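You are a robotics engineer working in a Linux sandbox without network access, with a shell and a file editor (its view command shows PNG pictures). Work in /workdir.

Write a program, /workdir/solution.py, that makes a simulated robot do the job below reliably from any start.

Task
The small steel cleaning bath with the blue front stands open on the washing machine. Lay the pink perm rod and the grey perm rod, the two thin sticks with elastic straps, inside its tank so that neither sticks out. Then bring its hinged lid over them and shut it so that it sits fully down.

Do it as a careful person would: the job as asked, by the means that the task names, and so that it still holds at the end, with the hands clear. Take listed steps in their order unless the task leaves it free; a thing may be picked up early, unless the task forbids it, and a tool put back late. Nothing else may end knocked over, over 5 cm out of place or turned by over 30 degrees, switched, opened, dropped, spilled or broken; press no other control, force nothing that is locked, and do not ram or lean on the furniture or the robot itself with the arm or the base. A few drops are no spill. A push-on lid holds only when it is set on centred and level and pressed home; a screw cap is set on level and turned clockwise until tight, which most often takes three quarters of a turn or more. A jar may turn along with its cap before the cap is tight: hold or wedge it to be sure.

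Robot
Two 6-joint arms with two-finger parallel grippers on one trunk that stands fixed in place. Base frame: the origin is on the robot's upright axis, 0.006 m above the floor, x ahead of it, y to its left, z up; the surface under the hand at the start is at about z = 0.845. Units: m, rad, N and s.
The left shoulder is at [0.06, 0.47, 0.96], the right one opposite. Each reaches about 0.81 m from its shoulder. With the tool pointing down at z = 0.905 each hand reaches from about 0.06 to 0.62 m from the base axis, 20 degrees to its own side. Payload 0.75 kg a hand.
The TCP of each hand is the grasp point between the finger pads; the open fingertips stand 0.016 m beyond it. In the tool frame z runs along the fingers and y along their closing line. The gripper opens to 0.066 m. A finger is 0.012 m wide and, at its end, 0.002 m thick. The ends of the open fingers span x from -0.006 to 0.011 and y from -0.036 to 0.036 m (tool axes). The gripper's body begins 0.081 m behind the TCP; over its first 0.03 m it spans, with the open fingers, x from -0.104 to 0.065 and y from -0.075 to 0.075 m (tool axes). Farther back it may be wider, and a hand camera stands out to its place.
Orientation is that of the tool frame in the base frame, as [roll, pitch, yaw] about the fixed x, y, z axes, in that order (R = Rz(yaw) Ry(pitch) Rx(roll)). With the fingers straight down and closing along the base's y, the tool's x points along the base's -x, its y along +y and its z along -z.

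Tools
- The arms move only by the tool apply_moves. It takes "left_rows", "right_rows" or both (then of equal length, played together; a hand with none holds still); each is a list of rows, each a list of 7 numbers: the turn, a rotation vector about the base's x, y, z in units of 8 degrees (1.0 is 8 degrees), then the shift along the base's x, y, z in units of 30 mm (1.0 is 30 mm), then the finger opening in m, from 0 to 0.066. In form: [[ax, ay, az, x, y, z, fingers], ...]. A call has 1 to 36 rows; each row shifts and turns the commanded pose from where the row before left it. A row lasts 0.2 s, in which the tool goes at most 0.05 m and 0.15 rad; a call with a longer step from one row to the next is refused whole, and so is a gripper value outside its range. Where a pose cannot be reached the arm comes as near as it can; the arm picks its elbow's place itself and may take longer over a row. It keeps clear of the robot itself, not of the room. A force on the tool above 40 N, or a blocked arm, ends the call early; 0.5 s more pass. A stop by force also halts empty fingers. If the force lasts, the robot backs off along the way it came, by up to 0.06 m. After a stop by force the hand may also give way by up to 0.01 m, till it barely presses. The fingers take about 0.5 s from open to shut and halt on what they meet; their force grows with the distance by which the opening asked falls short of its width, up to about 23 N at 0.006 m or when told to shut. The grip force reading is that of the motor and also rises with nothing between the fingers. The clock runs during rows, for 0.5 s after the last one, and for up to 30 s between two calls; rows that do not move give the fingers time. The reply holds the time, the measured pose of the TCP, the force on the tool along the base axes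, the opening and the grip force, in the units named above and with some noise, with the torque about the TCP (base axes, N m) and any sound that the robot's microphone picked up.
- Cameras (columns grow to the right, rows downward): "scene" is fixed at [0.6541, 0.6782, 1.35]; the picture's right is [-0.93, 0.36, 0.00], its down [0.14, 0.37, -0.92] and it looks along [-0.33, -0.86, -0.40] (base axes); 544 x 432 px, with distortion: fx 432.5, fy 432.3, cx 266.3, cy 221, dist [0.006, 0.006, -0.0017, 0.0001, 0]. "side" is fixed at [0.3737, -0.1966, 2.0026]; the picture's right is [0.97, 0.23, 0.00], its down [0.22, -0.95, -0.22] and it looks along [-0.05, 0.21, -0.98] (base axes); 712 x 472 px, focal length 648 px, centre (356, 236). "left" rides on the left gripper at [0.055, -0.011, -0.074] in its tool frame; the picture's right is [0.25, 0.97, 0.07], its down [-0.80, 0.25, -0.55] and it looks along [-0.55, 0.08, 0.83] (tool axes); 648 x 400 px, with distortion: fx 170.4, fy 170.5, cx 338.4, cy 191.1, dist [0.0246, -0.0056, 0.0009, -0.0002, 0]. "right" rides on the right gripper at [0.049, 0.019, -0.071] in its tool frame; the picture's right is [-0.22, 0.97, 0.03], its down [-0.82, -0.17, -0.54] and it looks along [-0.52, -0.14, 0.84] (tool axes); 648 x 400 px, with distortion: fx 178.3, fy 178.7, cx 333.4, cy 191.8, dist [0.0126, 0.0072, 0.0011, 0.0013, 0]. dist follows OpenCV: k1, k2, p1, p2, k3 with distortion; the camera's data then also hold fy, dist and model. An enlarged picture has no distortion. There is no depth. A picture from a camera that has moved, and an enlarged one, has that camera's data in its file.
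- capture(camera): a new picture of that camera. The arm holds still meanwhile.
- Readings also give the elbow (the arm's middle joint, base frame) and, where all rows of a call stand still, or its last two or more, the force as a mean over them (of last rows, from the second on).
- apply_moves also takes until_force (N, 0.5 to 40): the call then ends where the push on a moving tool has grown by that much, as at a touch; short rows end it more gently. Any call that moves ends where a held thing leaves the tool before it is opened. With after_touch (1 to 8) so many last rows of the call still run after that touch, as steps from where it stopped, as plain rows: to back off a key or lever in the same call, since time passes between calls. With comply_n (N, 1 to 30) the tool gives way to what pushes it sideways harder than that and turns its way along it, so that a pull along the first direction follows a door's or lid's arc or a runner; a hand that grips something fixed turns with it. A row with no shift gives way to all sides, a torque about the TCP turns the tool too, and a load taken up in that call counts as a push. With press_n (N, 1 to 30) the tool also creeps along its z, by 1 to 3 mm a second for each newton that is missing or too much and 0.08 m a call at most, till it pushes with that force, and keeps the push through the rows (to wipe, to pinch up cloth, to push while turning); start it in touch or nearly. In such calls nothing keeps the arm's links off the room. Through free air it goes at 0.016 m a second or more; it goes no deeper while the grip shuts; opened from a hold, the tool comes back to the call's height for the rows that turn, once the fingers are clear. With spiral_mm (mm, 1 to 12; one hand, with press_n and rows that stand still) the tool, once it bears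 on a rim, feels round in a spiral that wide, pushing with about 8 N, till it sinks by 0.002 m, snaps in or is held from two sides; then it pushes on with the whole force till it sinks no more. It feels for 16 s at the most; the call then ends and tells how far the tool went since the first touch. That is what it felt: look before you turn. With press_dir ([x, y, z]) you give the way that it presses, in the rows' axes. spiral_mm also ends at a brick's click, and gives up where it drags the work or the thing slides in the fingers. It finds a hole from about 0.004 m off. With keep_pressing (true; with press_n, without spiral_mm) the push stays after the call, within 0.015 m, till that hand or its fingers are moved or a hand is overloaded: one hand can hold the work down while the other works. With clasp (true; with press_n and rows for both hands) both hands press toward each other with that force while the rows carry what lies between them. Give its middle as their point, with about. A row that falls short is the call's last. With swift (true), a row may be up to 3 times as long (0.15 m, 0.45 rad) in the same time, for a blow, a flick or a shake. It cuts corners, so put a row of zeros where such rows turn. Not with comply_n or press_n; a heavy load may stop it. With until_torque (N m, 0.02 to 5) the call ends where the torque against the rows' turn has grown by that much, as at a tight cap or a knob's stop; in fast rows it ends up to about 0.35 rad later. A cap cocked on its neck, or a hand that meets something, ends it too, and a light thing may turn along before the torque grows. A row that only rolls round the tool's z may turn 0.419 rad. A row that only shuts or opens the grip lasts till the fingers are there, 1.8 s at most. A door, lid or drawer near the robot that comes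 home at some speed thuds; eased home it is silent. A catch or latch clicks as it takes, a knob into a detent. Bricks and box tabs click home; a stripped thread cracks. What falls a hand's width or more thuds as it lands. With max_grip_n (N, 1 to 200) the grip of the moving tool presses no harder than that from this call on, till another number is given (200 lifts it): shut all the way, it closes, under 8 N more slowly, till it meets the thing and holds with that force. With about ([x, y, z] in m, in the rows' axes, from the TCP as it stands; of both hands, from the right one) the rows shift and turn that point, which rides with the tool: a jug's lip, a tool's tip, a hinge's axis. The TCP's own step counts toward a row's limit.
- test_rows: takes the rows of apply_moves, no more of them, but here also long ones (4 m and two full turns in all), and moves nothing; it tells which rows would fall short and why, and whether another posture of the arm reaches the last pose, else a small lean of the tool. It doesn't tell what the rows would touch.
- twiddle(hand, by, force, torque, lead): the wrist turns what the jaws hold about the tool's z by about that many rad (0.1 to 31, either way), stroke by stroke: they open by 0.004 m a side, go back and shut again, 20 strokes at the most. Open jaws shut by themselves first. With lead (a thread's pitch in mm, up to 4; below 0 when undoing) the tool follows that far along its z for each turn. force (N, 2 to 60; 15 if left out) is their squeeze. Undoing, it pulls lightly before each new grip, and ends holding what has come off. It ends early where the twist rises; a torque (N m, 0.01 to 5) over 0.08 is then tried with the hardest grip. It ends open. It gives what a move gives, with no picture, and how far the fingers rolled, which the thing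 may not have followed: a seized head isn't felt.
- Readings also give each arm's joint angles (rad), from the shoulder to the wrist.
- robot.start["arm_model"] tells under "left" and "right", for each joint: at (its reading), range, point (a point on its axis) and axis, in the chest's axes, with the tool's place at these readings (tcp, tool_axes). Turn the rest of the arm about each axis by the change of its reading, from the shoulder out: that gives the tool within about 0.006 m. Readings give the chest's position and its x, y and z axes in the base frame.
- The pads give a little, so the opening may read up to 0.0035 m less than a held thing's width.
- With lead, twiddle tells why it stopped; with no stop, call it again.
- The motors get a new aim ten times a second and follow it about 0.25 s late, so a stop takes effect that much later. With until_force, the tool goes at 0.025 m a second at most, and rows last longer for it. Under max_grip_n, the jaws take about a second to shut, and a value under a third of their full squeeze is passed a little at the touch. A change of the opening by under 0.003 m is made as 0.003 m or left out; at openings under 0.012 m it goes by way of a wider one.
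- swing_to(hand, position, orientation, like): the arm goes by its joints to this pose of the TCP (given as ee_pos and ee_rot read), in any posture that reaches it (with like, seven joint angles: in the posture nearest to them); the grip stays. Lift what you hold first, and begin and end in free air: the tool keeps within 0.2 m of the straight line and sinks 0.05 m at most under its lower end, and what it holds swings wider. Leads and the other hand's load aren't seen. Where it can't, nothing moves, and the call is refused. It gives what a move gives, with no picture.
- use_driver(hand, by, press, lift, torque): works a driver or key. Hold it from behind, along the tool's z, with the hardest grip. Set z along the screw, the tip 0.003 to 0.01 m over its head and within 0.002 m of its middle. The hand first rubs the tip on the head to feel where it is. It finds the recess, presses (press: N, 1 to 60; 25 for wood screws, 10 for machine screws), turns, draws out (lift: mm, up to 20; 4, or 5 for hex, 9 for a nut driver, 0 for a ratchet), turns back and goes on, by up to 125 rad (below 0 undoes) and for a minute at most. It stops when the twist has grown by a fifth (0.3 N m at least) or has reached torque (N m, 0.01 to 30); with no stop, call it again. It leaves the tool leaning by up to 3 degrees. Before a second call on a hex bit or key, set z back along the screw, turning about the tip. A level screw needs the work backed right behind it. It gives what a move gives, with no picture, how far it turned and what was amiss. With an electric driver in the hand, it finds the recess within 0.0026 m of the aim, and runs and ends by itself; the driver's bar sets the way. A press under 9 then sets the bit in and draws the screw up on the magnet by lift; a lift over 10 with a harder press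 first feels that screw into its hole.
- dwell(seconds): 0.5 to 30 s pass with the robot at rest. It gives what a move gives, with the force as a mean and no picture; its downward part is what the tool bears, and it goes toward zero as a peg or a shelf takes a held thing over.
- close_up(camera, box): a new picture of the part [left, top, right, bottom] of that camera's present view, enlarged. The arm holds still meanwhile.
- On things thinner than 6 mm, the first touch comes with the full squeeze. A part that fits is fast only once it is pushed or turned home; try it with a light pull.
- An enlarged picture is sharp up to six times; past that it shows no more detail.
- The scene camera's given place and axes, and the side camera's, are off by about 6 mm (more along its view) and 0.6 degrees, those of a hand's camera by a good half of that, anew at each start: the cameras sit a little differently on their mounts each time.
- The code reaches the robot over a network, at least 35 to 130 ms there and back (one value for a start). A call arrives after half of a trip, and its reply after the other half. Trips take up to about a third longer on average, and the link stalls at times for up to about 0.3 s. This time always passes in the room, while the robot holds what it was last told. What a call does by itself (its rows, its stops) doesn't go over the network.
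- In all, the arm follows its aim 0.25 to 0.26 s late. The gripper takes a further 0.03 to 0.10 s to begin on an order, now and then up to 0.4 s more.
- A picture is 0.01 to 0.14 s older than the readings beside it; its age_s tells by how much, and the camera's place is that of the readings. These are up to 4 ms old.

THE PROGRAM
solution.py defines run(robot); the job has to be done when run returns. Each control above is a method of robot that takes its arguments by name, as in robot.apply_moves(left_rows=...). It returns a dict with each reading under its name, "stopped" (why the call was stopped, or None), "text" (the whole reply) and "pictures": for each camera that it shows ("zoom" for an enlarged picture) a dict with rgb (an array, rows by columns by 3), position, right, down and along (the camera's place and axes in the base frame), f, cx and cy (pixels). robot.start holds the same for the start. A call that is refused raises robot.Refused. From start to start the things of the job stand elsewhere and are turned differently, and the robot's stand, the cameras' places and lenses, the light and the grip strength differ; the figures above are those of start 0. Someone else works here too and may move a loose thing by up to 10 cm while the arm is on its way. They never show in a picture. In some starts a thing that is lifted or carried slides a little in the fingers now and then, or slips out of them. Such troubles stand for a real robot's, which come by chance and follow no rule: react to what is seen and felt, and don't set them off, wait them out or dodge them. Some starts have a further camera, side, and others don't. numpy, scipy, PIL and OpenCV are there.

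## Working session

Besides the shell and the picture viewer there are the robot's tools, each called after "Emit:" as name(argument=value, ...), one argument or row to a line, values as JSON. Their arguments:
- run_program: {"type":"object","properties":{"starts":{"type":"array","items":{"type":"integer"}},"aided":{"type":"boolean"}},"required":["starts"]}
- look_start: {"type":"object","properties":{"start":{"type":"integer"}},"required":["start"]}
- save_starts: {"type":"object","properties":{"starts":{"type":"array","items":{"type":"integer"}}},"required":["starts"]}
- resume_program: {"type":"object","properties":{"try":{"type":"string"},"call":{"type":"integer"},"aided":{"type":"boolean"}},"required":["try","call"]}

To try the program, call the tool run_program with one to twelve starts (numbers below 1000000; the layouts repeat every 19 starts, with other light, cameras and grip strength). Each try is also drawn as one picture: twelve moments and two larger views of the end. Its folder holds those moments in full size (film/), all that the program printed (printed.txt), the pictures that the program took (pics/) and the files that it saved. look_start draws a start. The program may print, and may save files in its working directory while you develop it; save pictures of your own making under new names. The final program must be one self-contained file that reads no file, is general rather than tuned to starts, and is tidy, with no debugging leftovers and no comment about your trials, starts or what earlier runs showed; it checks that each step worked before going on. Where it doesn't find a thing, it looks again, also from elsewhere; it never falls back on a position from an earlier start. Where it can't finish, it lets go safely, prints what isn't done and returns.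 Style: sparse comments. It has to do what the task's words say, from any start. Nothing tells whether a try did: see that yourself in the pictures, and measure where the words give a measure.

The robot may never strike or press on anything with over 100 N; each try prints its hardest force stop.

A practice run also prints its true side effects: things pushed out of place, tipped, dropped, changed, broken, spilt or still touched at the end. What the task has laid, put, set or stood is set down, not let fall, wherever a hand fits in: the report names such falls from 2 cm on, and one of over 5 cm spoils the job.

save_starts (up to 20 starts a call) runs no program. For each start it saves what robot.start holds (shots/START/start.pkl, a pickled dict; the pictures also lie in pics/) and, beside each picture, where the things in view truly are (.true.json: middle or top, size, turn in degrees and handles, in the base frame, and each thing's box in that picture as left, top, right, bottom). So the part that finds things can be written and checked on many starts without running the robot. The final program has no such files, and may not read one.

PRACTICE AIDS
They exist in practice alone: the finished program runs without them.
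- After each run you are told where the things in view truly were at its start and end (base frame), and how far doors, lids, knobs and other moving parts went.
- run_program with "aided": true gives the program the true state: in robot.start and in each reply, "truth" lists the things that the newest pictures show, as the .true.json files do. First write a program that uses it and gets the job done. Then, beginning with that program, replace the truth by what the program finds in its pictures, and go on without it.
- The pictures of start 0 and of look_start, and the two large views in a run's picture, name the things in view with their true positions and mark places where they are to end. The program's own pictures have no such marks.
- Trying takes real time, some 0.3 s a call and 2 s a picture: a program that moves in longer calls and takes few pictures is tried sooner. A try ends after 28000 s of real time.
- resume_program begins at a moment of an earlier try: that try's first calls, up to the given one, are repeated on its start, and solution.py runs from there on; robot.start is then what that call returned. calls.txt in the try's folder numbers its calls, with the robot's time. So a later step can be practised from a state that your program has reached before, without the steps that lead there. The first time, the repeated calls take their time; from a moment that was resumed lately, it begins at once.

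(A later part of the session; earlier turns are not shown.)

Emit:
run_program(
  starts=[563390,697119,972852,579915,562716,632440,731489,236553,230024,637520,592497,784400],
)

```text
start 563390: the program ran to its end; ended at 467 s after 226 calls; force stops 0; side effects: none; picture: runs/019_start563390/film.png
truly, at the start (base frame, m): perm rod middle [0.391, -0.155, 0.849], turned 73.0 degrees; ultrasonic bath middle [0.433, 0.132, 0.903], turned 76.0 degrees; perm rod middle [0.387, 0.311, 0.849], turned -180.0 degrees; ultrasonic bath lid middle [0.358, 0.151, 1.039], turned to 100.0 degrees (shut 0.0, open 100.0); ultrasonic bath cord middle [0.321, 0.253, 0.868]; ultrasonic bath plug middle [0.418, 0.266, 0.861], turned -89.0 degrees; ultrasonic bath timer middle [0.518, 0.162, 0.897], turned to 0.0 degrees (shut 0.0, open 240.0); tumble dryer water tank middle [0.36, -0.42, 0.76], slid to 0.0 (shut 0.0, open 0.2); tumble dryer program dial middle [0.288, -0.608, 0.768], turned to -0.0 degrees (shut 0.0, open 315.0); washer soap drawer middle [0.353, 0.217, 0.761], slid to 0.0 (shut 0.0, open 0.2)
truly, at the end (base frame, m): perm rod middle [0.436, 0.149, 0.933], turned 172.0 degrees; ultrasonic bath middle [0.433, 0.132, 0.903], turned 76.0 degrees; perm rod middle [0.43, 0.124, 0.934], turned -6.0 degrees; ultrasonic bath lid middle [0.436, 0.131, 0.968], turned to -0.0 degrees (shut 0.0, open 100.0)
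truly, parts that move: ultrasonic bath lid turns from 0 (shut) to 100 (open) degrees: 100 at the start, -0 to 100 on the way, -0 at the end; ultrasonic bath timer turns from 0 (shut) to 240 (open) degrees: 0 at the start, 0 to 0 on the way, 0 at the end; tumble dryer water tank slides from 0 (shut) to 200 (open) mm: 0 at the start, 0 to 0 on the way, 0 at the end; tumble dryer program dial turns from 0 (shut) to 315 (open) degrees: -0 at the start, -0 to -0 on the way, -0 at the end; washer soap drawer slides from 0 (shut) to 200 (open) mm: 0 at the start, 0 to 0 on the way, 0 at the end; washer program dial turns from 0 (shut) to 315 (open) degrees: -0 at the start, -0 to -0 on the way, -0 at the end; washer power button slides from 0 (shut) to 2 (open) mm: -0 at the start, -0 to -0 on the way, -0 at the end; washer start button slides from 0 (shut) to 2 (open) mm: -0 at the start, -0 to -0 on the way, -0 at the end
Both rods lie in the tank and the lid is shut.

start 697119: the program ran to its end; ended at 459 s after 222 calls; force stops 0; side effects: none; picture: runs/019_start697119/film.png
truly, at the start (base frame, m): perm rod middle [0.41, -0.243, 0.866], turned -39.0 degrees; ultrasonic bath middle [0.548, 0.051, 0.92], turned -67.0 degrees; perm rod middle [0.482, 0.255, 0.866], turned 25.0 degrees; ultrasonic bath lid middle [0.619, 0.08, 1.056], turned to 100.0 degrees (shut 0.0, open 100.0); tumble dryer water tank middle [0.355, -0.423, 0.778], slid to 0.0 (shut 0.0, open 0.2); tumble dryer program dial middle [0.278, -0.609, 0.786], turned to -0.0 degrees (shut 0.0, open 315.0)
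truly, at the end (base frame, m): perm rod middle [0.576, 0.089, 0.951], turned 115.0 degrees; ultrasonic bath middle [0.548, 0.051, 0.92], turned -67.0 degrees; perm rod middle [0.557, 0.051, 0.951], turned -72.0 degrees; ultrasonic bath lid middle [0.545, 0.049, 0.986], turned to -0.0 degrees (shut 0.0, open 100.0)
truly, parts that move: ultrasonic bath lid turns from 0 (shut) to 100 (open) degrees: 100 at the start, -0 to 100 on the way, -0 at the end; tumble dryer water tank slides from 0 (shut) to 200 (open) mm: 0 at the start, 0 to 0 on the way, 0 at the end; tumble dryer program dial turns from 0 (shut) to 315 (open) degrees: -0 at the start, -0 to -0 on the way, -0 at the end; ultrasonic bath timer turns from 0 (shut) to 240 (open) degrees: 0 at the start, 0 to 0 on the way, 0 at the end; washer soap drawer slides from 0 (shut) to 200 (open) mm: 0 at the start, 0 to 0 on the way, 0 at the end; washer program dial turns from 0 (shut) to 315 (open) degrees: -0 at the start, -0 to -0 on the way, -0 at the end; washer power button slides from 0 (shut) to 2 (open) mm: -0 at the start, -0 to -0 on the way, -0 at the end; washer start button slides from 0 (shut) to 2 (open) mm: -0 at the start, -0 to -0 on the way, -0 at the end
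Both rods lie in the tank and the lid is shut.

start 972852: the program ran to its end; ended at 717 s after 263 calls; force stops 0; side effects: perm rod was dropped, not set down; perm rod was let fall 79 cm into its place; picture: runs/019_start972852/film.png
truly, at the start (base frame, m): perm rod middle [0.392, 0.205, 0.864], turned 19.0 degrees; ultrasonic bath middle [0.412, -0.042, 0.918], turned 26.0 degrees; perm rod middle [0.449, -0.217, 0.864], turned 74.0 degrees; ultrasonic bath lid middle [0.379, 0.027, 1.053], turned to 100.0 degrees (shut 0.0, open 100.0); ultrasonic bath timer middle [0.49, -0.089, 0.911], turned to 0.0 degrees (shut 0.0, open 240.0); washer program dial middle [0.294, -0.047, 0.783], turned to -0.0 degrees (shut 0.0, open 315.0); ultrasonic bath cord middle [0.39, 0.105, 0.878]
truly, at the end (base frame, m): perm rod middle [-0.041, 0.203, 0.052], turned -2.0 degrees; ultrasonic bath middle [0.412, -0.042, 0.918], turned 26.0 degrees; perm rod middle [0.384, -0.037, 0.948], turned 27.0 degrees; ultrasonic bath lid middle [0.379, 0.027, 1.053], turned to 100.0 degrees (shut 0.0, open 100.0)
truly, parts that move: ultrasonic bath lid turns from 0 (shut) to 100 (open) degrees: 100 at the start, 100 to 100 on the way, 100 at the end; ultrasonic bath timer turns from 0 (shut) to 240 (open) degrees: 0 at the start, 0 to 0 on the way, 0 at the end; washer program dial turns from 0 (shut) to 315 (open) degrees: -0 at the start, -0 to -0 on the way, -0 at the end; washer soap drawer slides from 0 (shut) to 200 (open) mm: 0 at the start, 0 to 0 on the way, 0 at the end; washer door turns from 0 (shut) to 130 (open) degrees: 0 at the start, 0 to 0 on the way, -0 at the end; washer start button slides from 0 (shut) to 2 (open) mm: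 -0 at the start, -0 to -0 on the way, -0 at the end; washer power button slides from 0 (shut) to 2 (open) mm: -0 at the start, -0 to -0 on the way, -0 at the end; tumble dryer water tank slides from 0 (shut) to 200 (open) mm: 0 at the start, 0 to 0 on the way, 0 at the end
Setback: the pink rod is not between the fingers
Setback: the pink rod is not to be seen
Setback: the pink rod is not to be seen
Not done: the pink rod is not in the tank.
Not done: the lid is not fully shut.

start 579915: the program ran to its end; ended at 457 s after 229 calls; force stops 0; side effects: none; picture: runs/019_start579915/film.png
truly, at the start (base frame, m): perm rod middle [0.56, -0.085, 0.851], turned -25.0 degrees; ultrasonic bath middle [0.456, 0.126, 0.904], turned -149.0 degrees; perm rod middle [0.301, 0.321, 0.851], turned -46.0 degrees; ultrasonic bath lid middle [0.49, 0.068, 1.041], turned to 92.3 degrees (shut 0.0, open 100.0); ultrasonic bath timer middle [0.374, 0.166, 0.898], turned to 0.0 degrees (shut 0.0, open 240.0); tumble dryer water tank middle [0.347, -0.402, 0.762], slid to 0.0 (shut 0.0, open 0.2); tumble dryer program dial middle [0.282, -0.592, 0.77], turned to -0.0 degrees (shut 0.0, open 315.0); washer soap drawer middle [0.313, 0.235, 0.763], slid to 0.0 (shut 0.0, open 0.2)
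truly, at the end (base frame, m): perm rod middle [0.475, 0.109, 0.935], turned -147.0 degrees; ultrasonic bath middle [0.456, 0.126, 0.904], turned -149.0 degrees; perm rod middle [0.435, 0.118, 0.935], turned -148.0 degrees; ultrasonic bath lid middle [0.454, 0.129, 0.97], turned to -0.0 degrees (shut 0.0, open 100.0)
truly, parts that move: ultrasonic bath lid turns from 0 (shut) to 100 (open) degrees: 92.3 at the start, -0 to 92.3 on the way, -0 at the end; ultrasonic bath timer turns from 0 (shut) to 240 (open) degrees: 0 at the start, 0 to 0 on the way, 0 at the end; tumble dryer water tank slides from 0 (shut) to 200 (open) mm: 0 at the start, 0 to 0 on the way, 0 at the end; tumble dryer program dial turns from 0 (shut) to 315 (open) degrees: -0 at the start, -0 to -0 on the way, -0 at the end; washer soap drawer slides from 0 (shut) to 200 (open) mm: 0 at the start, 0 to 0 on the way, 0 at the end; washer program dial turns from 0 (shut) to 315 (open) degrees: -0 at the start, -0 to -0 on the way, -0 at the end; washer door turns from 0 (shut) to 130 (open) degrees: 0 at the start, 0 to 0 on the way, 0 at the end; washer power button slides from 0 (shut) to 2 (open) mm: -0 at the start, -0 to -0 on the way, -0 at the end
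Both rods lie in the tank and the lid is shut.

start 562716: the program ran to its end; ended at 375 s after 181 calls; force stops 0; side effects: none; picture: runs/019_start562716/film.png
truly, at the start (base frame, m): perm rod middle [0.385, -0.159, 0.855], turned -75.0 degrees; ultrasonic bath middle [0.39, 0.093, 0.909], turned -96.0 degrees; perm rod middle [0.521, 0.227, 0.855], turned -128.0 degrees; ultrasonic bath lid middle [0.458, 0.086, 1.046], turned to 93.1 degrees (shut 0.0, open 100.0); ultrasonic bath timer middle [0.31, 0.05, 0.903], turned to 0.0 degrees (shut 0.0, open 240.0); tumble dryer water tank middle [0.322, -0.391, 0.767], slid to 0.0 (shut 0.0, open 0.2); tumble dryer program dial middle [0.229, -0.569, 0.775], turned to -0.0 degrees (shut 0.0, open 315.0); washer soap drawer middle [0.391, 0.243, 0.768], slid to 0.0 (shut 0.0, open 0.2); washer program dial middle [0.288, 0.069, 0.775], turned to -0.0 degrees (shut 0.0, open 315.0)
truly, at the end (base frame, m): perm rod middle [0.392, 0.096, 0.94], turned -167.0 degrees; ultrasonic bath middle [0.39, 0.093, 0.909], turned -96.0 degrees; perm rod middle [0.397, 0.134, 0.94], turned 3.0 degrees; ultrasonic bath lid middle [0.386, 0.093, 0.975], turned to -0.0 degrees (shut 0.0, open 100.0)
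truly, parts that move: ultrasonic bath lid turns from 0 (shut) to 100 (open) degrees: 93.1 at the start, -0 to 93.1 on the way, -0 at the end; ultrasonic bath timer turns from 0 (shut) to 240 (open) degrees: 0 at the start, 0 to 0 on the way, 0 at the end; tumble dryer water tank slides from 0 (shut) to 200 (open) mm: 0 at the start, 0 to 0 on the way, 0 at the end; tumble dryer program dial turns from 0 (shut) to 315 (open) degrees: -0 at the start, -0 to -0 on the way, -0 at the end; washer soap drawer slides from 0 (shut) to 200 (open) mm: 0 at the start, 0 to 0 on the way, 0 at the end; washer program dial turns from 0 (shut) to 315 (open) degrees: -0 at the start, -0 to -0 on the way, -0 at the end; washer power button slides from 0 (shut) to 2 (open) mm: -0 at the start, -0 to -0 on the way, -0 at the end; washer start button slides from 0 (shut) to 2 (open) mm: -0 at the start, -0 to -0 on the way, -0 at the end
Both rods lie in the tank and the lid is shut.

start 632440: the program ran to its end; ended at 400 s after 190 calls; force stops 0; side effects: none; picture: runs/019_start632440/film.png
truly, at the start (base frame, m): perm rod middle [0.46, 0.25, 0.863], turned -81.0 degrees; ultrasonic bath middle [0.387, 0.02, 0.917], turned -133.0 degrees; perm rod middle [0.394, -0.228, 0.863], turned -1.0 degrees; ultrasonic bath lid middle [0.443, -0.033, 1.053], turned to 100.0 degrees (shut 0.0, open 100.0); tumble dryer water tank middle [0.328, -0.421, 0.774], slid to 0.0 (shut 0.0, open 0.2); tumble dryer program dial middle [0.247, -0.605, 0.782], turned to -0.0 degrees (shut 0.0, open 315.0)
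truly, at the end (base frame, m): perm rod middle [0.417, 0.012, 0.948], turned 69.0 degrees; ultrasonic bath middle [0.387, 0.02, 0.917], turned -133.0 degrees; perm rod middle [0.389, 0.017, 0.948], turned 90.0 degrees; ultrasonic bath lid middle [0.384, 0.023, 0.982], turned to -0.0 degrees (shut 0.0, open 100.0)
truly, parts that move: ultrasonic bath lid turns from 0 (shut) to 100 (open) degrees: 100 at the start, -0 to 100 on the way, -0 at the end; tumble dryer water tank slides from 0 (shut) to 200 (open) mm: 0 at the start, 0 to 0 on the way, 0 at the end; tumble dryer program dial turns from 0 (shut) to 315 (open) degrees: -0 at the start, -0 to -0 on the way, -0 at the end; ultrasonic bath timer turns from 0 (shut) to 240 (open) degrees: 0 at the start, 0 to 0 on the way, 0 at the end; washer soap drawer slides from 0 (shut) to 200 (open) mm: 0 at the start, 0 to 0 on the way, 0 at the end; washer program dial turns from 0 (shut) to 315 (open) degrees: -0 at the start, -0 to -0 on the way, -0 at the end; washer power button slides from 0 (shut) to 2 (open) mm: -0 at the start, -0 to -0 on the way, -0 at the end; washer start button slides from 0 (shut) to 2 (open) mm: -0 at the start, -0 to -0 on the way, -0 at the end
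Both rods lie in the tank and the lid is shut.

start 731489: the program ran to its end; ended at 397 s after 191 calls; force stops 0; side effects: none; picture: runs/019_start731489/film.png
truly, at the start (base frame, m): perm rod middle [0.565, -0.19, 0.848], turned 120.0 degrees; ultrasonic bath middle [0.518, 0.035, 0.902], turned -119.0 degrees; perm rod middle [0.476, 0.24, 0.848], turned 140.0 degrees; ultrasonic bath lid middle [0.585, -0.003, 1.038], turned to 100.0 degrees (shut 0.0, open 100.0); ultrasonic bath timer middle [0.427, 0.028, 0.896], turned to 0.0 degrees (shut 0.0, open 240.0); ultrasonic bath cord middle [0.55, -0.132, 0.872]; washer program dial middle [0.254, 0.034, 0.768], turned to -0.0 degrees (shut 0.0, open 315.0); washer power button middle [0.271, -0.12, 0.752], slid to -0.0 (shut 0.0, open 0.002); washer soap drawer middle [0.335, 0.22, 0.761], slid to 0.0 (shut 0.0, open 0.2); washer start button middle [0.277, -0.225, 0.752], slid to -0.0 (shut 0.0, open 0.002)
truly, at the end (base frame, m): perm rod middle [0.501, 0.04, 0.933], turned 105.0 degrees; ultrasonic bath middle [0.518, 0.035, 0.902], turned -119.0 degrees; perm rod middle [0.555, 0.047, 0.933], turned -119.0 degrees; ultrasonic bath lid middle [0.514, 0.037, 0.968], turned to -0.0 degrees (shut 0.0, open 100.0)
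truly, parts that move: ultrasonic bath lid turns from 0 (shut) to 100 (open) degrees: 100 at the start, -0 to 100 on the way, -0 at the end; ultrasonic bath timer turns from 0 (shut) to 240 (open) degrees: 0 at the start, 0 to 0 on the way, 0 at the end; washer program dial turns from 0 (shut) to 315 (open) degrees: -0 at the start, -0 to -0 on the way, -0 at the end; washer power button slides from 0 (shut) to 2 (open) mm: -0 at the start, -0 to -0 on the way, -0 at the end; washer soap drawer slides from 0 (shut) to 200 (open) mm: 0 at the start, 0 to 0 on the way, 0 at the end; washer start button slides from 0 (shut) to 2 (open) mm: -0 at the start, -0 to -0 on the way, -0 at the end; tumble dryer water tank slides from 0 (shut) to 200 (open) mm: 0 at the start, 0 to 0 on the way, 0 at the end
Both rods lie in the tank and the lid is shut.

start 236553: the program ran to its end; ended at 484 s after 235 calls; force stops 0; side effects: none; picture: runs/019_start236553/film.png
truly, at the start (base frame, m): perm rod middle [0.433, 0.162, 0.86], turned 170.0 degrees; ultrasonic bath middle [0.517, 0.036, 0.914], turned 14.0 degrees; perm rod middle [0.567, -0.264, 0.86], turned 42.0 degrees; ultrasonic bath lid middle [0.5, 0.101, 1.051], turned to 92.5 degrees (shut 0.0, open 100.0); washer program dial middle [0.291, -0.051, 0.779], turned to -0.0 degrees (shut 0.0, open 315.0); ultrasonic bath cord middle [0.561, 0.169, 0.888]; washer soap drawer middle [0.365, 0.138, 0.772], slid to 0.0 (shut 0.0, open 0.2); washer power button middle [0.315, -0.204, 0.763], slid to -0.0 (shut 0.0, open 0.002); ultrasonic bath timer middle [0.585, -0.025, 0.908], turned to 0.0 degrees (shut 0.0, open 240.0)
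truly, at the end (base frame, m): perm rod middle [0.51, 0.064, 0.945], turned -147.0 degrees; ultrasonic bath middle [0.517, 0.036, 0.914], turned 14.0 degrees; ultrasonic bath lid middle [0.518, 0.032, 0.979], turned to -0.0 degrees (shut 0.0, open 100.0)
truly, parts that move: ultrasonic bath lid turns from 0 (shut) to 100 (open) degrees: 92.5 at the start, -0 to 92.5 on the way, -0 at the end; washer program dial turns from 0 (shut) to 315 (open) degrees: -0 at the start, -0 to -0 on the way, -0 at the end; washer soap drawer slides from 0 (shut) to 200 (open) mm: 0 at the start, 0 to 0 on the way, 0 at the end; washer power button slides from 0 (shut) to 2 (open) mm: -0 at the start, -0 to -0 on the way, -0 at the end; ultrasonic bath timer turns from 0 (shut) to 240 (open) degrees: 0 at the start, 0 to 0 on the way, 0 at the end; tumble dryer water tank slides from 0 (shut) to 200 (open) mm: 0 at the start, 0 to 0 on the way, 0 at the end; washer door turns from 0 (shut) to 130 (open) degrees: 0 at the start, 0 to 0 on the way, 0 at the end; washer start button slides from 0 (shut) to 2 (open) mm: -0 at the start, -0 to -0 on the way, -0 at the end
Both rods lie in the tank and the lid is shut.

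start 230024: the program ran to its end; ended at 354 s after 179 calls; force stops 0; side effects: none; picture: runs/019_start230024/film.png
truly, at the start (base frame, m): perm rod middle [0.646, 0.201, 0.859], turned -83.0 degrees; ultrasonic bath middle [0.455, 0.004, 0.912], turned 3.0 degrees; perm rod middle [0.645, -0.245, 0.859], turned -31.0 degrees; ultrasonic bath lid middle [0.452, 0.073, 1.049], turned to 93.3 degrees (shut 0.0, open 100.0); tumble dryer water tank middle [0.383, -0.442, 0.77], slid to 0.0 (shut 0.0, open 0.2); tumble dryer program dial middle [0.284, -0.617, 0.778], turned to -0.0 degrees (shut 0.0, open 315.0)
truly, at the end (base frame, m): perm rod middle [0.449, 0.004, 0.943], turned -56.0 degrees; ultrasonic bath middle [0.455, 0.004, 0.912], turned 3.0 degrees; perm rod middle [0.507, 0.005, 0.943], turned 74.0 degrees; ultrasonic bath lid middle [0.455, 0.0, 0.978], turned to -0.0 degrees (shut 0.0, open 100.0)
truly, parts that move: ultrasonic bath lid turns from 0 (shut) to 100 (open) degrees: 93.3 at the start, -0 to 93.3 on the way, -0 at the end; tumble dryer water tank slides from 0 (shut) to 200 (open) mm: 0 at the start, 0 to 0 on the way, 0 at the end; tumble dryer program dial turns from 0 (shut) to 315 (open) degrees: -0 at the start, -0 to -0 on the way, -0 at the end; ultrasonic bath timer turns from 0 (shut) to 240 (open) degrees: 0 at the start, 0 to 0 on the way, 0 at the end; washer program dial turns from 0 (shut) to 315 (open) degrees: -0 at the start, -0 to -0 on the way, -0 at the end; washer soap drawer slides from 0 (shut) to 200 (open) mm: 0 at the start, 0 to 0 on the way, 0 at the end; washer power button slides from 0 (shut) to 2 (open) mm: -0 at the start, -0 to -0 on the way, -0 at the end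; washer start button slides from 0 (shut) to 2 (open) mm: -0 at the start, -0 to -0 on the way, -0 at the end
Both rods lie in the tank and the lid is shut.

start 637520: the program ran to its end; ended at 512 s after 238 calls; force stops 0; side effects: none; picture: runs/019_start637520/film.png
truly, at the start (base frame, m): perm rod middle [0.598, 0.172, 0.865], turned -78.0 degrees; ultrasonic bath middle [0.457, 0.016, 0.919], turned 8.0 degrees; perm rod middle [0.394, -0.156, 0.865], turned 95.0 degrees; ultrasonic bath lid middle [0.447, 0.089, 1.055], turned to 96.9 degrees (shut 0.0, open 100.0); tumble dryer program dial middle [0.208, -0.545, 0.784], turned to -0.0 degrees (shut 0.0, open 315.0); tumble dryer water tank middle [0.312, -0.373, 0.776], slid to 0.0 (shut 0.0, open 0.2)
truly, at the end (base frame, m): perm rod middle [0.442, 0.037, 0.949], turned -159.0 degrees; ultrasonic bath middle [0.457, 0.016, 0.919], turned 8.0 degrees; perm rod middle [0.501, 0.024, 0.949], turned 71.0 degrees; ultrasonic bath lid middle [0.458, 0.012, 0.984], turned to -0.0 degrees (shut 0.0, open 100.0)
truly, parts that move: ultrasonic bath lid turns from 0 (shut) to 100 (open) degrees: 96.9 at the start, -0 to 96.9 on the way, -0 at the end; tumble dryer program dial turns from 0 (shut) to 315 (open) degrees: -0 at the start, -0 to -0 on the way, -0 at the end; tumble dryer water tank slides from 0 (shut) to 200 (open) mm: 0 at the start, 0 to 0 on the way, 0 at the end; ultrasonic bath timer turns from 0 (shut) to 240 (open) degrees: 0 at the start, 0 to 0 on the way, 0 at the end; washer soap drawer slides from 0 (shut) to 200 (open) mm: 0 at the start, 0 to 0 on the way, 0 at the end; washer program dial turns from 0 (shut) to 315 (open) degrees: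 -0 at the start, -0 to -0 on the way, -0 at the end; washer power button slides from 0 (shut) to 2 (open) mm: -0 at the start, -0 to -0 on the way, -0 at the end; washer start button slides from 0 (shut) to 2 (open) mm: -0 at the start, -0 to -0 on the way, -0 at the end
Both rods lie in the tank and the lid is shut.

start 592497: the program ran to its end; ended at 366 s after 192 calls; force stops 0; side effects: none; picture: runs/019_start592497/film.png
truly, at the start (base frame, m): perm rod middle [0.479, -0.167, 0.854], turned 180.0 degrees; ultrasonic bath middle [0.385, 0.02, 0.908], turned -83.0 degrees; perm rod middle [0.532, 0.329, 0.854], turned -101.0 degrees; ultrasonic bath lid middle [0.454, 0.029, 1.044], turned to 94.4 degrees (shut 0.0, open 100.0); ultrasonic bath timer middle [0.316, -0.039, 0.901], turned to 0.0 degrees (shut 0.0, open 240.0); tumble dryer program dial middle [0.233, -0.541, 0.773], turned to -0.0 degrees (shut 0.0, open 315.0); tumble dryer water tank middle [0.314, -0.357, 0.765], slid to 0.0 (shut 0.0, open 0.2); washer program dial middle [0.247, 0.099, 0.773], turned to -0.0 degrees (shut 0.0, open 315.0); washer soap drawer middle [0.336, 0.28, 0.766], slid to 0.0 (shut 0.0, open 0.2)
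truly, at the end (base frame, m): perm rod middle [0.405, 0.007, 0.939], turned -84.0 degrees; ultrasonic bath middle [0.385, 0.02, 0.908], turned -83.0 degrees; perm rod middle [0.381, 0.051, 0.938], turned -164.0 degrees; ultrasonic bath lid middle [0.381, 0.02, 0.973], turned to -0.0 degrees (shut 0.0, open 100.0)
truly, parts that move: ultrasonic bath lid turns from 0 (shut) to 100 (open) degrees: 94.4 at the start, -0 to 94.4 on the way, -0 at the end; ultrasonic bath timer turns from 0 (shut) to 240 (open) degrees: 0 at the start, 0 to 0 on the way, 0 at the end; tumble dryer program dial turns from 0 (shut) to 315 (open) degrees: -0 at the start, -0 to -0 on the way, -0 at the end; tumble dryer water tank slides from 0 (shut) to 200 (open) mm: 0 at the start, 0 to 0 on the way, 0 at the end; washer program dial turns from 0 (shut) to 315 (open) degrees: -0 at the start, -0 to -0 on the way, -0 at the end; washer soap drawer slides from 0 (shut) to 200 (open) mm: 0 at the start, 0 to 0 on the way, 0 at the end; washer power button slides from 0 (shut) to 2 (open) mm: -0 at the start, -0 to -0 on the way, -0 at the end; washer start button slides from 0 (shut) to 2 (open) mm: -0 at the start, -0 to -0 on the way, -0 at the end
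Both rods lie in the tank and the lid is shut.

start 784400: the program ran to its end; ended at 486 s after 242 calls; force stops 0; side effects: none; picture: runs/019_start784400/film.png
truly, at the start (base frame, m): perm rod middle [0.503, -0.12, 0.856], turned -157.0 degrees; ultrasonic bath middle [0.535, 0.034, 0.91], turned -120.0 degrees; perm rod middle [0.412, 0.283, 0.856], turned 151.0 degrees; ultrasonic bath lid middle [0.601, -0.004, 1.046], turned to 100.0 degrees (shut 0.0, open 100.0); ultrasonic bath timer middle [0.444, 0.03, 0.904], turned to 0.0 degrees (shut 0.0, open 240.0); tumble dryer water tank middle [0.382, -0.416, 0.767], slid to 0.0 (shut 0.0, open 0.2); tumble dryer program dial middle [0.314, -0.605, 0.775], turned to -0.0 degrees (shut 0.0, open 315.0); washer program dial middle [0.285, 0.034, 0.775], turned to -0.0 degrees (shut 0.0, open 315.0); washer soap drawer middle [0.362, 0.221, 0.768], slid to 0.0 (shut 0.0, open 0.2)
truly, at the end (base frame, m): perm rod middle [0.582, 0.034, 0.941], turned -119.0 degrees; ultrasonic bath middle [0.535, 0.034, 0.91], turned -120.0 degrees; perm rod middle [0.568, 0.041, 0.941], turned 62.0 degrees; ultrasonic bath lid middle [0.532, 0.036, 0.976], turned to -0.0 degrees (shut 0.0, open 100.0)
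truly, parts that move: ultrasonic bath lid turns from 0 (shut) to 100 (open) degrees: 100 at the start, -0 to 100 on the way, -0 at the end; ultrasonic bath timer turns from 0 (shut) to 240 (open) degrees: 0 at the start, 0 to 0 on the way, 0 at the end; tumble dryer water tank slides from 0 (shut) to 200 (open) mm: 0 at the start, 0 to 0 on the way, 0 at the end; tumble dryer program dial turns from 0 (shut) to 315 (open) degrees: -0 at the start, -0 to -0 on the way, -0 at the end; washer program dial turns from 0 (shut) to 315 (open) degrees: -0 at the start, -0 to -0 on the way, -0 at the end; washer soap drawer slides from 0 (shut) to 200 (open) mm: 0 at the start, 0 to 0 on the way, 0 at the end; washer power button slides from 0 (shut) to 2 (open) mm: -0 at the start, -0 to -0 on the way, -0 at the end; washer start button slides from 0 (shut) to 2 (open) mm: -0 at the start, -0 to -0 on the way, -0 at the end
Both rods lie in the tank and the lid is shut.
```

```bash
cd /workdir; ls; ls runs | tail -30; cat runs/019_start972852/printed.txt; cat runs/019_start972852/calls.txt | head -80; ls runs/019_start972852/pics | head -80
```

```text
__pycache__
build.sh
dev.py
exp
final.py
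lidset
meas.py
mont.py
o.txt
o3.txt
pics
pics.py
rect.py
runs
set
shots
show.py
solution.py
src
start0
summ.py
t_bath.py
t_plan.py
t_rod.py
v
015_start810626
015_start90294
016_start117287
016_start187933
016_start667374
016_start90294
018_start13615
018_start177658
018_start335028
018_start341353
018_start435639
018_start466729
018_start475314
018_start591014
018_start600947
018_start658962
018_start818770
018_start829887
019_start230024
019_start236553
019_start562716
019_start563390
019_start579915
019_start592497
019_start632440
019_start637520
019_start697119
019_start731489
019_start784400
019_start972852
Setback: the pink rod is not between the fingers
Setback: the pink rod is not to be seen
Setback: the pink rod is not to be seen
Not done: the pink rod is not in the tank.
Not done: the lid is not fully shut.
1 4.2 s apply_moves
2 8.1 s apply_moves
3 8.2 s capture
4 8.3 s capture
5 14.6 s close_up
6 14.7 s close_up
7 21.1 s apply_moves
8 22.6 s apply_moves
9 22.7 s close_up
10 29.3 s apply_moves
11 35.9 s apply_moves
12 36.0 s capture
13 46.6 s apply_moves
14 46.7 s capture
15 47.6 s close_up
16 55.1 s apply_moves
17 55.1 s capture
18 55.6 s close_up
19 63.7 s apply_moves
20 63.7 s close_up
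21 64.2 s close_up
22 72.5 s apply_moves
23 72.5 s close_up
24 73.0 s close_up
25 73.5 s close_up
26 102.8 s apply_moves
27 109.7 s apply_moves
28 109.7 s close_up
29 114.2 s apply_moves
30 115.4 s apply_moves
31 115.4 s close_up
32 117.6 s apply_moves
33 117.6 s close_up
34 118.6 s close_up
35 120.3 s apply_moves
36 121.9 s apply_moves
37 123.3 s apply_moves
38 124.4 s apply_moves
39 125.6 s apply_moves
40 126.7 s apply_moves
41 127.5 s apply_moves
42 128.8 s apply_moves
43 130.8 s apply_moves
44 132.2 s apply_moves
45 133.5 s apply_moves
46 134.9 s apply_moves
47 136.2 s apply_moves
48 144.0 s apply_moves
49 146.0 s apply_moves
50 146.0 s close_up
51 146.2 s close_up
52 146.4 s close_up
53 146.7 s capture
54 147.6 s close_up
55 155.1 s apply_moves
56 155.2 s capture
57 155.6 s close_up
58 156.1 s close_up
59 164.2 s apply_moves
60 164.2 s close_up
61 164.7 s close_up
62 165.2 s close_up
63 173.8 s apply_moves
64 173.9 s close_up
65 174.6 s close_up
66 199.1 s apply_moves
67 199.2 s close_up
68 200.9 s apply_moves
69 200.9 s close_up
70 203.0 s apply_moves
71 203.0 s close_up
72 204.0 s close_up
73 205.8 s apply_moves
74 207.5 s apply_moves
75 208.9 s apply_moves
76 210.0 s apply_moves
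77 211.2 s apply_moves
78 212.3 s apply_moves
79 213.5 s apply_moves
80 214.7 s apply_moves
000_left.json
000_left.png
000_right.json
000_right.png
000_scene.json
000_scene.png
000_side.json
000_side.png
004_scene.json
004_scene.png
005_side.json
005_side.png
006_zoom.json
006_zoom.png
008_zoom.json
008_zoom.png
012_zoom.json
012_zoom.png
017_right.json
017_right.png
020_side.json
020_side.png
021_zoom.json
021_zoom.png
024_left.json
024_left.png
025_zoom.json
025_zoom.png
028_zoom.json
028_zoom.png
029_zoom.json
029_zoom.png
032_zoom.json
032_zoom.png
033_zoom.json
033_zoom.png
034_zoom.json
034_zoom.png
039_zoom.json
039_zoom.png
042_zoom.json
042_zoom.png
045_zoom.json
045_zoom.png
046_zoom.json
046_zoom.png
065_zoom.json
065_zoom.png
066_zoom.json
066_zoom.png
067_zoom.json
067_zoom.png
068_side.json
068_side.png
069_zoom.json
069_zoom.png
072_left.json
072_left.png
073_zoom.json
073_zoom.png
074_zoom.json
074_zoom.png
077_zoom.json
077_zoom.png
078_zoom.json
078_zoom.png
079_zoom.json
079_zoom.png
082_zoom.json
082_zoom.png
083_zoom.json
083_zoom.png
086_zoom.json
086_zoom.png
088_zoom.json
088_zoom.png
090_zoom.json
090_zoom.png
091_zoom.json
091_zoom.png
```

View /workdir/runs/019_start972852/film.png

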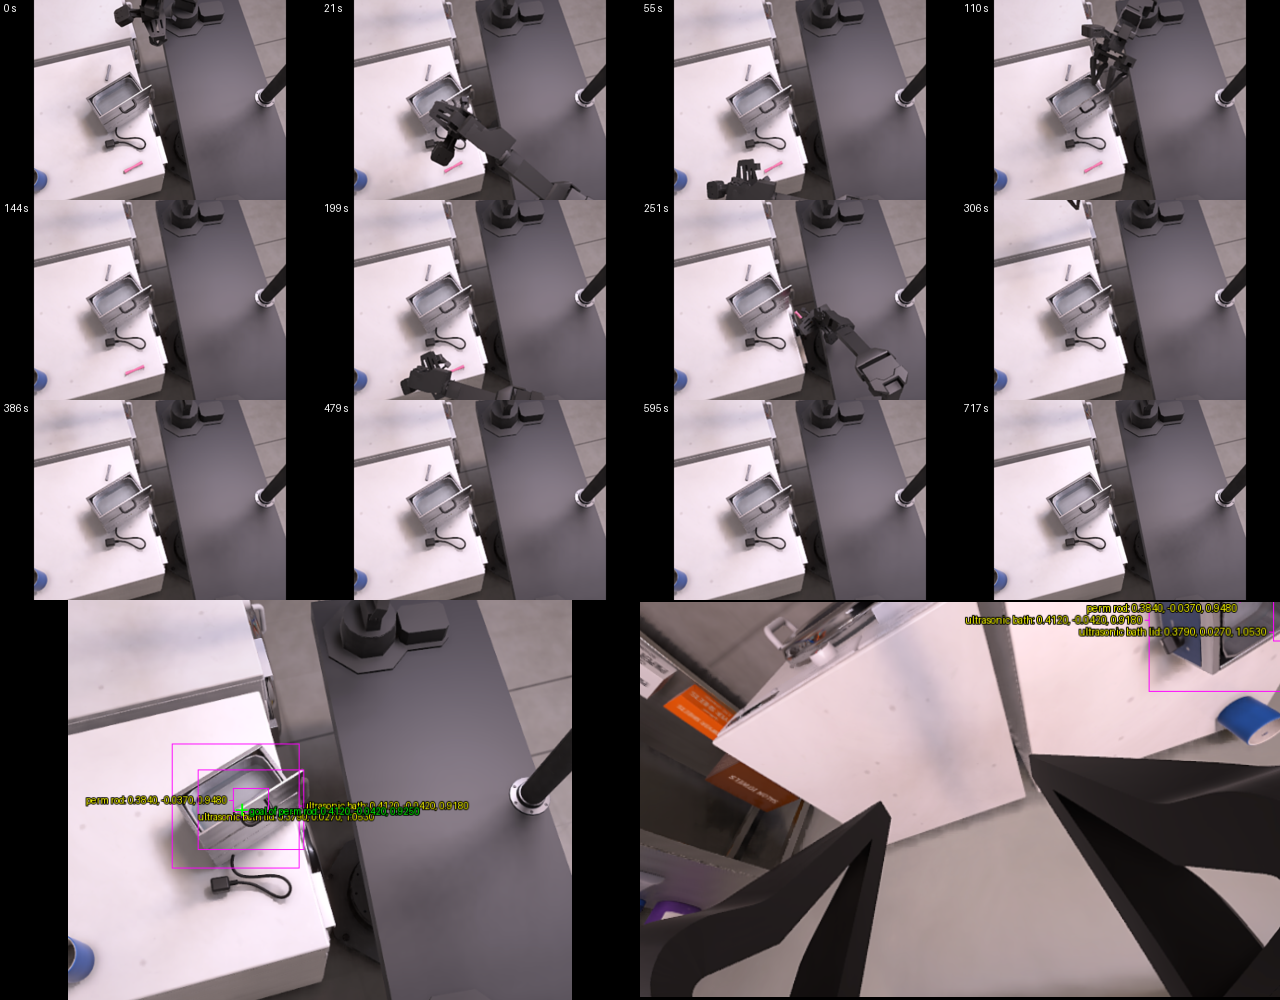

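```bash
cd /workdir; sed -n 78,125p runs/019_start972852/calls.txt; ls runs/019_start972852/film; ls runs/019_start972852/pics | sed -n 80,130p | tr '\n' ' '
```

```text
78 212.3 s apply_moves
79 213.5 s apply_moves
80 214.7 s apply_moves
81 215.8 s apply_moves
82 217.0 s apply_moves
83 217.7 s apply_moves
84 219.3 s apply_moves
85 220.8 s apply_moves
86 222.1 s apply_moves
87 223.5 s apply_moves
88 224.8 s apply_moves
89 225.6 s close_up
90 233.6 s apply_moves
91 237.2 s apply_moves
92 238.7 s apply_moves
93 240.1 s apply_moves
94 241.2 s apply_moves
95 242.4 s apply_moves
96 243.6 s apply_moves
97 244.7 s apply_moves
98 246.1 s apply_moves
99 247.2 s apply_moves
100 248.3 s apply_moves
101 249.5 s apply_moves
102 250.7 s apply_moves
103 251.8 s apply_moves
104 252.6 s apply_moves
105 254.6 s apply_moves
106 255.7 s apply_moves
107 256.9 s apply_moves
108 258.2 s apply_moves
109 259.6 s apply_moves
110 261.3 s apply_moves
111 269.8 s apply_moves
112 273.4 s apply_moves
113 273.4 s capture
114 274.3 s close_up
115 282.0 s apply_moves
116 282.1 s close_up
117 283.8 s apply_moves
118 283.8 s capture
119 284.8 s close_up
120 284.9 s capture
121 292.6 s apply_moves
122 292.6 s close_up
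123 299.4 s apply_moves
124 306.0 s apply_moves
125 306.1 s close_up
00_0s.png
01_21s.png
02_55s.png
03_110s.png
04_144s.png
05_199s.png
06_251s.png
07_306s.png
08_386s.png
09_479s.png
10_595s.png
11_717s.png
091_zoom.png 110_zoom.json 110_zoom.png 137_side.json 137_side.png 138_zoom.json 138_zoom.png 140_zoom.json 140_zoom.png 142_left.json 142_left.png 143_zoom.json 143_zoom.png 145_scene.json 145_scene.png 147_zoom.json 147_zoom.png 151_zoom.json 151_zoom.png 154_zoom.json 154_zoom.png 158_zoom.json 158_zoom.png 162_zoom.json 162_zoom.png 165_zoom.json 165_zoom.png 169_zoom.json 169_zoom.png 173_zoom.json 173_zoom.png 176_zoom.json 176_zoom.png 178_zoom.json 178_zoom.png 182_zoom.json 182_zoom.png 184_zoom.json 184_zoom.png 187_zoom.json 187_zoom.png 191_zoom.json 191_zoom.png 193_zoom.json 193_zoom.png 194_zoom.json 194_zoom.png 195_zoom.json 195_zoom.png 196_side.json 196_side.png 
```

```bash
cd /workdir; cat src/5_move.py
```

```text
# ---------------------------------------------------------------- moving and looking

TURN_UNIT, SHIFT_UNIT, MAX_ROWS = np.radians(8), 0.03, 36
SIGHT = unit(np.array([-0.25, 0, 1]))  # where a hand's camera sees past the fingers, tool frame
MAX_PUSH = np.array([[0.008, 0.008, 0.025], [0.05, 0.05, 0.05]])
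FIXED_SLACK, HAND_SLACK = np.repeat((0.012, 0.008), 3), np.repeat((0.06, 0.01), 3)  # doubt in turn and place
ARM_SLACK = np.array([0.02, 0.01, 0.01, 0.05, 0.035, 0.06, 0.012, 0.012, 0.006])  # in joint zeros and base place


def picture_pose(picture):
    return np.array(picture["position"], float), np.column_stack([picture[key] for key in ("right", "down", "along")])


class Camera:
    """A camera and what is known of the error in its pose. A hand shares the error of its camera."""

    def __init__(self, rig, name, arm=None):
        self.rig, self.name, self.arm = rig, name, arm
        self.first_picture = rig.robot.start["pictures"][name]
        self.forget()

    def forget(self):
        self.twist, self.shift = np.eye(3), np.zeros(3)
        self.slack = HAND_SLACK if self.arm else FIXED_SLACK

    def true_pose(self, origin, axes):
        if not self.arm:
            return origin + self.shift, self.twist @ axes
        (place, tool), (true_place, true_tool) = self.arm.pose, self.arm.true_pose
        return true_place + true_tool @ tool.T @ (origin - place), true_tool @ tool.T @ axes

    def correct(self, twist, shift):
        self.twist, self.shift = twist, shift
        self.slack = HAND_SLACK * np.repeat((0.35, 0.6), 3) if self.arm else FIXED_SLACK / 10

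    def learn(self, view):
        """Take over the correction of a view that was taken from where the camera is now."""
        self.correct(turn(view.fix[:3]) @ self.twist, self.shift + view.fix[3:])

    def look(self, point=None, radius=None):
        """A new view, enlarged round the point where that is possible."""
        box = self._box(point, radius) if radius else None
        if box:
            picture = self.rig.robot.close_up(camera=self.name, box=box)["pictures"]["zoom"]
        else:
            picture = self.rig.robot.capture(camera=self.name)["pictures"][self.name]
        return View(self, picture, [part for arm in self.rig.arms for part in arm.parts()])

    def _box(self, point, radius):
        first = self.first_picture
        origin, axes = self.true_pose(*(self.arm.lens_pose if self.arm else picture_pose(first)))
        local, size = (point - origin) @ axes, np.array(np.shape(first["rgb"])[1::-1])
        if local[2] < radius:
            return None
        pixel = first["f"] * local[:2] / local[2] + (first["cx"], first["cy"])
        half = size * max(radius * first["f"] / local[2] / size[1], 1 / 12)
        if half[0] > 0.47 * size[0] or (pixel < 0).any() or (pixel > size).any():
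            return None
        pixel = np.clip(pixel, half, size - half)
        return np.rint([*(pixel - half), *(pixel + half)]).astype(int).tolist()


class Arm:
    """One arm. Poses are (TCP, tool axes); pose and aim are as the motors read them, all others are true."""

    def __init__(self, rig, name):
        self.rig, self.name = rig, name
        self.model = Kinematics(rig.readings["arm_model"][name], rig.readings["chest position"])
        self.camera = Camera(rig, name, self)
        self.forget()
        self.aim = place, axes = self.pose
        self.opening = min(self.gap, WIDE_OPEN)
        self.senses = np.zeros(6)  # in which the joints moved last
        self.leads = [np.zeros((2, 3))]
        origin, lens_axes = picture_pose(self.camera.first_picture)
        self.lens, self.lens_axes = (origin - place) @ axes, axes.T @ lens_axes

    def forget(self):
        self.camera.forget()
        self.zeros, self.base_shift, self.bearings = np.zeros(6), np.zeros(3), []

    def calibrate(self, view, point):
        """Fit the joints' zero errors to all views that were corrected by a thing at a known point."""
        def misfit(errors):
            places, tools, _ = self.model.forward(postures + errors[:6])
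            return np.concatenate([(posed(places + errors[6:], tools, rays[:, None])[:, 0] - points).ravel() / 0.003,
                                   turn_vector(tools @ inverse(attitudes)).ravel() / 0.014, errors / ARM_SLACK])

        axes = view.axes @ self.lens_axes.T
        place = view.origin - axes @ self.lens
        self.bearings.append((view.posture, axes, (point - place) @ axes, point))
        postures, attitudes, rays, points = map(np.array, zip(*self.bearings))
        self.zeros, self.base_shift = np.split(least_squares(misfit, np.zeros(9), loss="soft_l1").x, [6])
        fitted_place, fitted_axes, _ = self.model.forward(view.posture + self.zeros)
        self.camera.correct(axes @ fitted_axes.T, place - fitted_place + (axes - fitted_axes) @ self.lens)

    def leave_posture(self):
        """Drop the part of the hand's correction that holds only where it was found."""
        self.camera.twist, self.camera.shift = np.eye(3), self.base_shift

    def _reading(self, key):
        return np.array(self.rig.readings[f"{self.name}_{key}"], float)

    @property
    def pose(self):
        return self._reading("ee_pos"), Rotation.from_euler("xyz", self._reading("ee_rot")).as_matrix()

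    @property
    def joints(self):
        return self.model.solve(*self.pose) + self.zeros

    @property
    def lead(self):
        """The shift and the turn by which the aim is ahead of the tool, beyond what friction takes."""
        place, axes = self.model.dragged(self.joints - self.zeros, self.senses)
        return np.array([self.aim[0] - place, turn_vector(self.aim[1] @ axes.T)])

    @property
    def push(self):
        """The lead beyond its usual one, as when the tool presses on something."""
        return self.lead - np.median(self.leads, 0)

    @property
    def gap(self):
        return float(self._reading("finger_gap"))

    @property
    def holds_rod(self):
        return self.opening == 0 and 0.003 < self.gap < 0.017

    @property
    def lens_pose(self):
        place, axes = self.pose
        return place + axes @ self.lens, axes @ self.lens_axes

    @property
    def true_pose(self):
        return self.true_pose_at(self.joints)

    def true_pose_at(self, joints):
        place, axes, _ = self.model.forward(joints)
        true_axes = self.camera.twist @ axes
        return place + self.camera.shift + (axes - true_axes) @ self.lens, true_axes

    def joints_for(self, place, true_axes):
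        axes = self.camera.twist.T @ true_axes
        return self.model.solve(place - self.camera.shift - (axes - true_axes) @ self.lens, axes)

    def _hand_parts(self, gap):
        finger = FINGER + Y * gap / 2
        return [finger, finger * [1, -1, 1], *PALM]

    def shape(self, gap):
        return np.vstack([*self._hand_parts(gap), CAMERA_BODY + self.lens])

    def parts(self):
        corners = grid(*[(-0.035, 0.035)] * 3)
        return ([posed(*self.true_pose, part) for part in self._hand_parts(self.gap)]
                + [(link[:, None] + corners).reshape(-1, 3) for link in self.model.links(self.joints)])

    def _play(self, aims, pace):
        rows = []
        for place, axes in aims:
            shift, spin = place - self.aim[0], turn_vector(axes @ self.aim[1].T)
            count = int(max(norm(shift) / pace, norm(spin) / min(0.14, 5 * pace))) + 1
            rows += [np.r_[spin / count / TURN_UNIT, shift / count / SHIFT_UNIT, self.opening].tolist()] * count
            self.aim = place, axes
        for first in range(0, len(rows), MAX_ROWS):
            reply = self.rig.robot.apply_moves(**{f"{self.name}_rows": rows[first:first + MAX_ROWS]})
            self.rig.readings.update(reply)
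            if reply["stopped"] or "out of reach" in reply["text"]:
                self._halt(reply["stopped"] or "its aim is out of reach")
        if norm(self.lead[0]) > 0.06:
            self._halt("it does not follow its aim")

    def _halt(self, reason):
        self.aim, self.leads = self.pose, self.leads[:1]
        raise Setback(f"the {self.name} arm was stopped: {reason}")

    def set_opening(self, opening, sink=0.0):
        self.opening = float(opening)
        place, axes = self.aim
        self._play([(place - share * sink * Z, axes) for share in (0.7, 1, 1, 1)], 1)

    def follow(self, postures, pace=0.03, push=0.0):
        """Go through postures, taking up the joints' friction before each step."""
        shift, twist = np.median(self.leads, 0) + push
        aims = []
        for joints, onward in itertools.pairwise([self.joints, *postures, postures[-1], postures[-1]]):
            self.senses = np.clip(self.senses + (onward - joints) / 0.003, -1, 1)
            place, axes = self.model.dragged(joints - self.zeros, self.senses)
            aims.append((place + shift, turn(twist) @ axes))
        self._play(aims, pace)
        self.leads.append(self.lead)

    def steer(self, place, axes, pace=0.015):
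        """Go to a pose nearby and make up for the present lag, but only gently to the side."""
        self.follow([self.joints_for(place, axes)], pace, np.clip(self.push, -MAX_PUSH, MAX_PUSH))

    def settle(self, place, axes, tolerance=0.004):
        for _ in range(4):
            if norm(self.push[0]) > 0.016:
                raise Setback(f"something is in the way of the {self.name} hand")
            now_place, now_axes = self.true_pose
            if norm(place - now_place) < tolerance and norm(turn_vector(axes @ now_axes.T)) < 10 * tolerance:
                return
            self.steer(place, axes)

    def lower(self, reach, beyond, press=0.0055):
        """Go down a reach in steps, till that far beyond its end or till the tool bears on something
        and falls behind by press. Returns the height that is left."""
        def height():
            return self.true_pose[0][2] - reach.place[2]

        stalled, patience = 0.0, 0.02
        for _ in range(30):
            before = height()
            step = min(np.clip(0.5 * (before - 0.008), 0.004, 0.018), before + beyond)
            if step < 0.001 or stalled > patience:
                break
            self.steer(reach.place + reach.lift * max(before - step, 0) / reach.lift[2] + Z * min(before - step, 0),
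                       reach.axes, 0.008)
            stalled += step - (before - height())
            if before - height() > 0.55 * step:
                stalled, patience = min(stalled, 0), press + 0.007 * (height() > 0.018)
            stalled = max(stalled, -0.004)
        self._play([(self.aim[0] + Z * max(stalled - 0.003, 0), self.aim[1])], 0.01)
        return height()

    def rise(self, lift):
        place, axes = self.true_pose
        for share in (0.15, 0.35, 0.65, 1.0):
            self.steer(place + share * lift, axes)


class Rig:
    """The robot with its newest readings."""

    def __init__(self, robot):
        self.robot = robot
        self.readings = dict(robot.start)
        self.arms = [Arm(self, name) for name in ("left", "right")]
        self.fixed_cameras = [Camera(self, name) for name in ("scene", "side") if name in robot.start["pictures"]]
```

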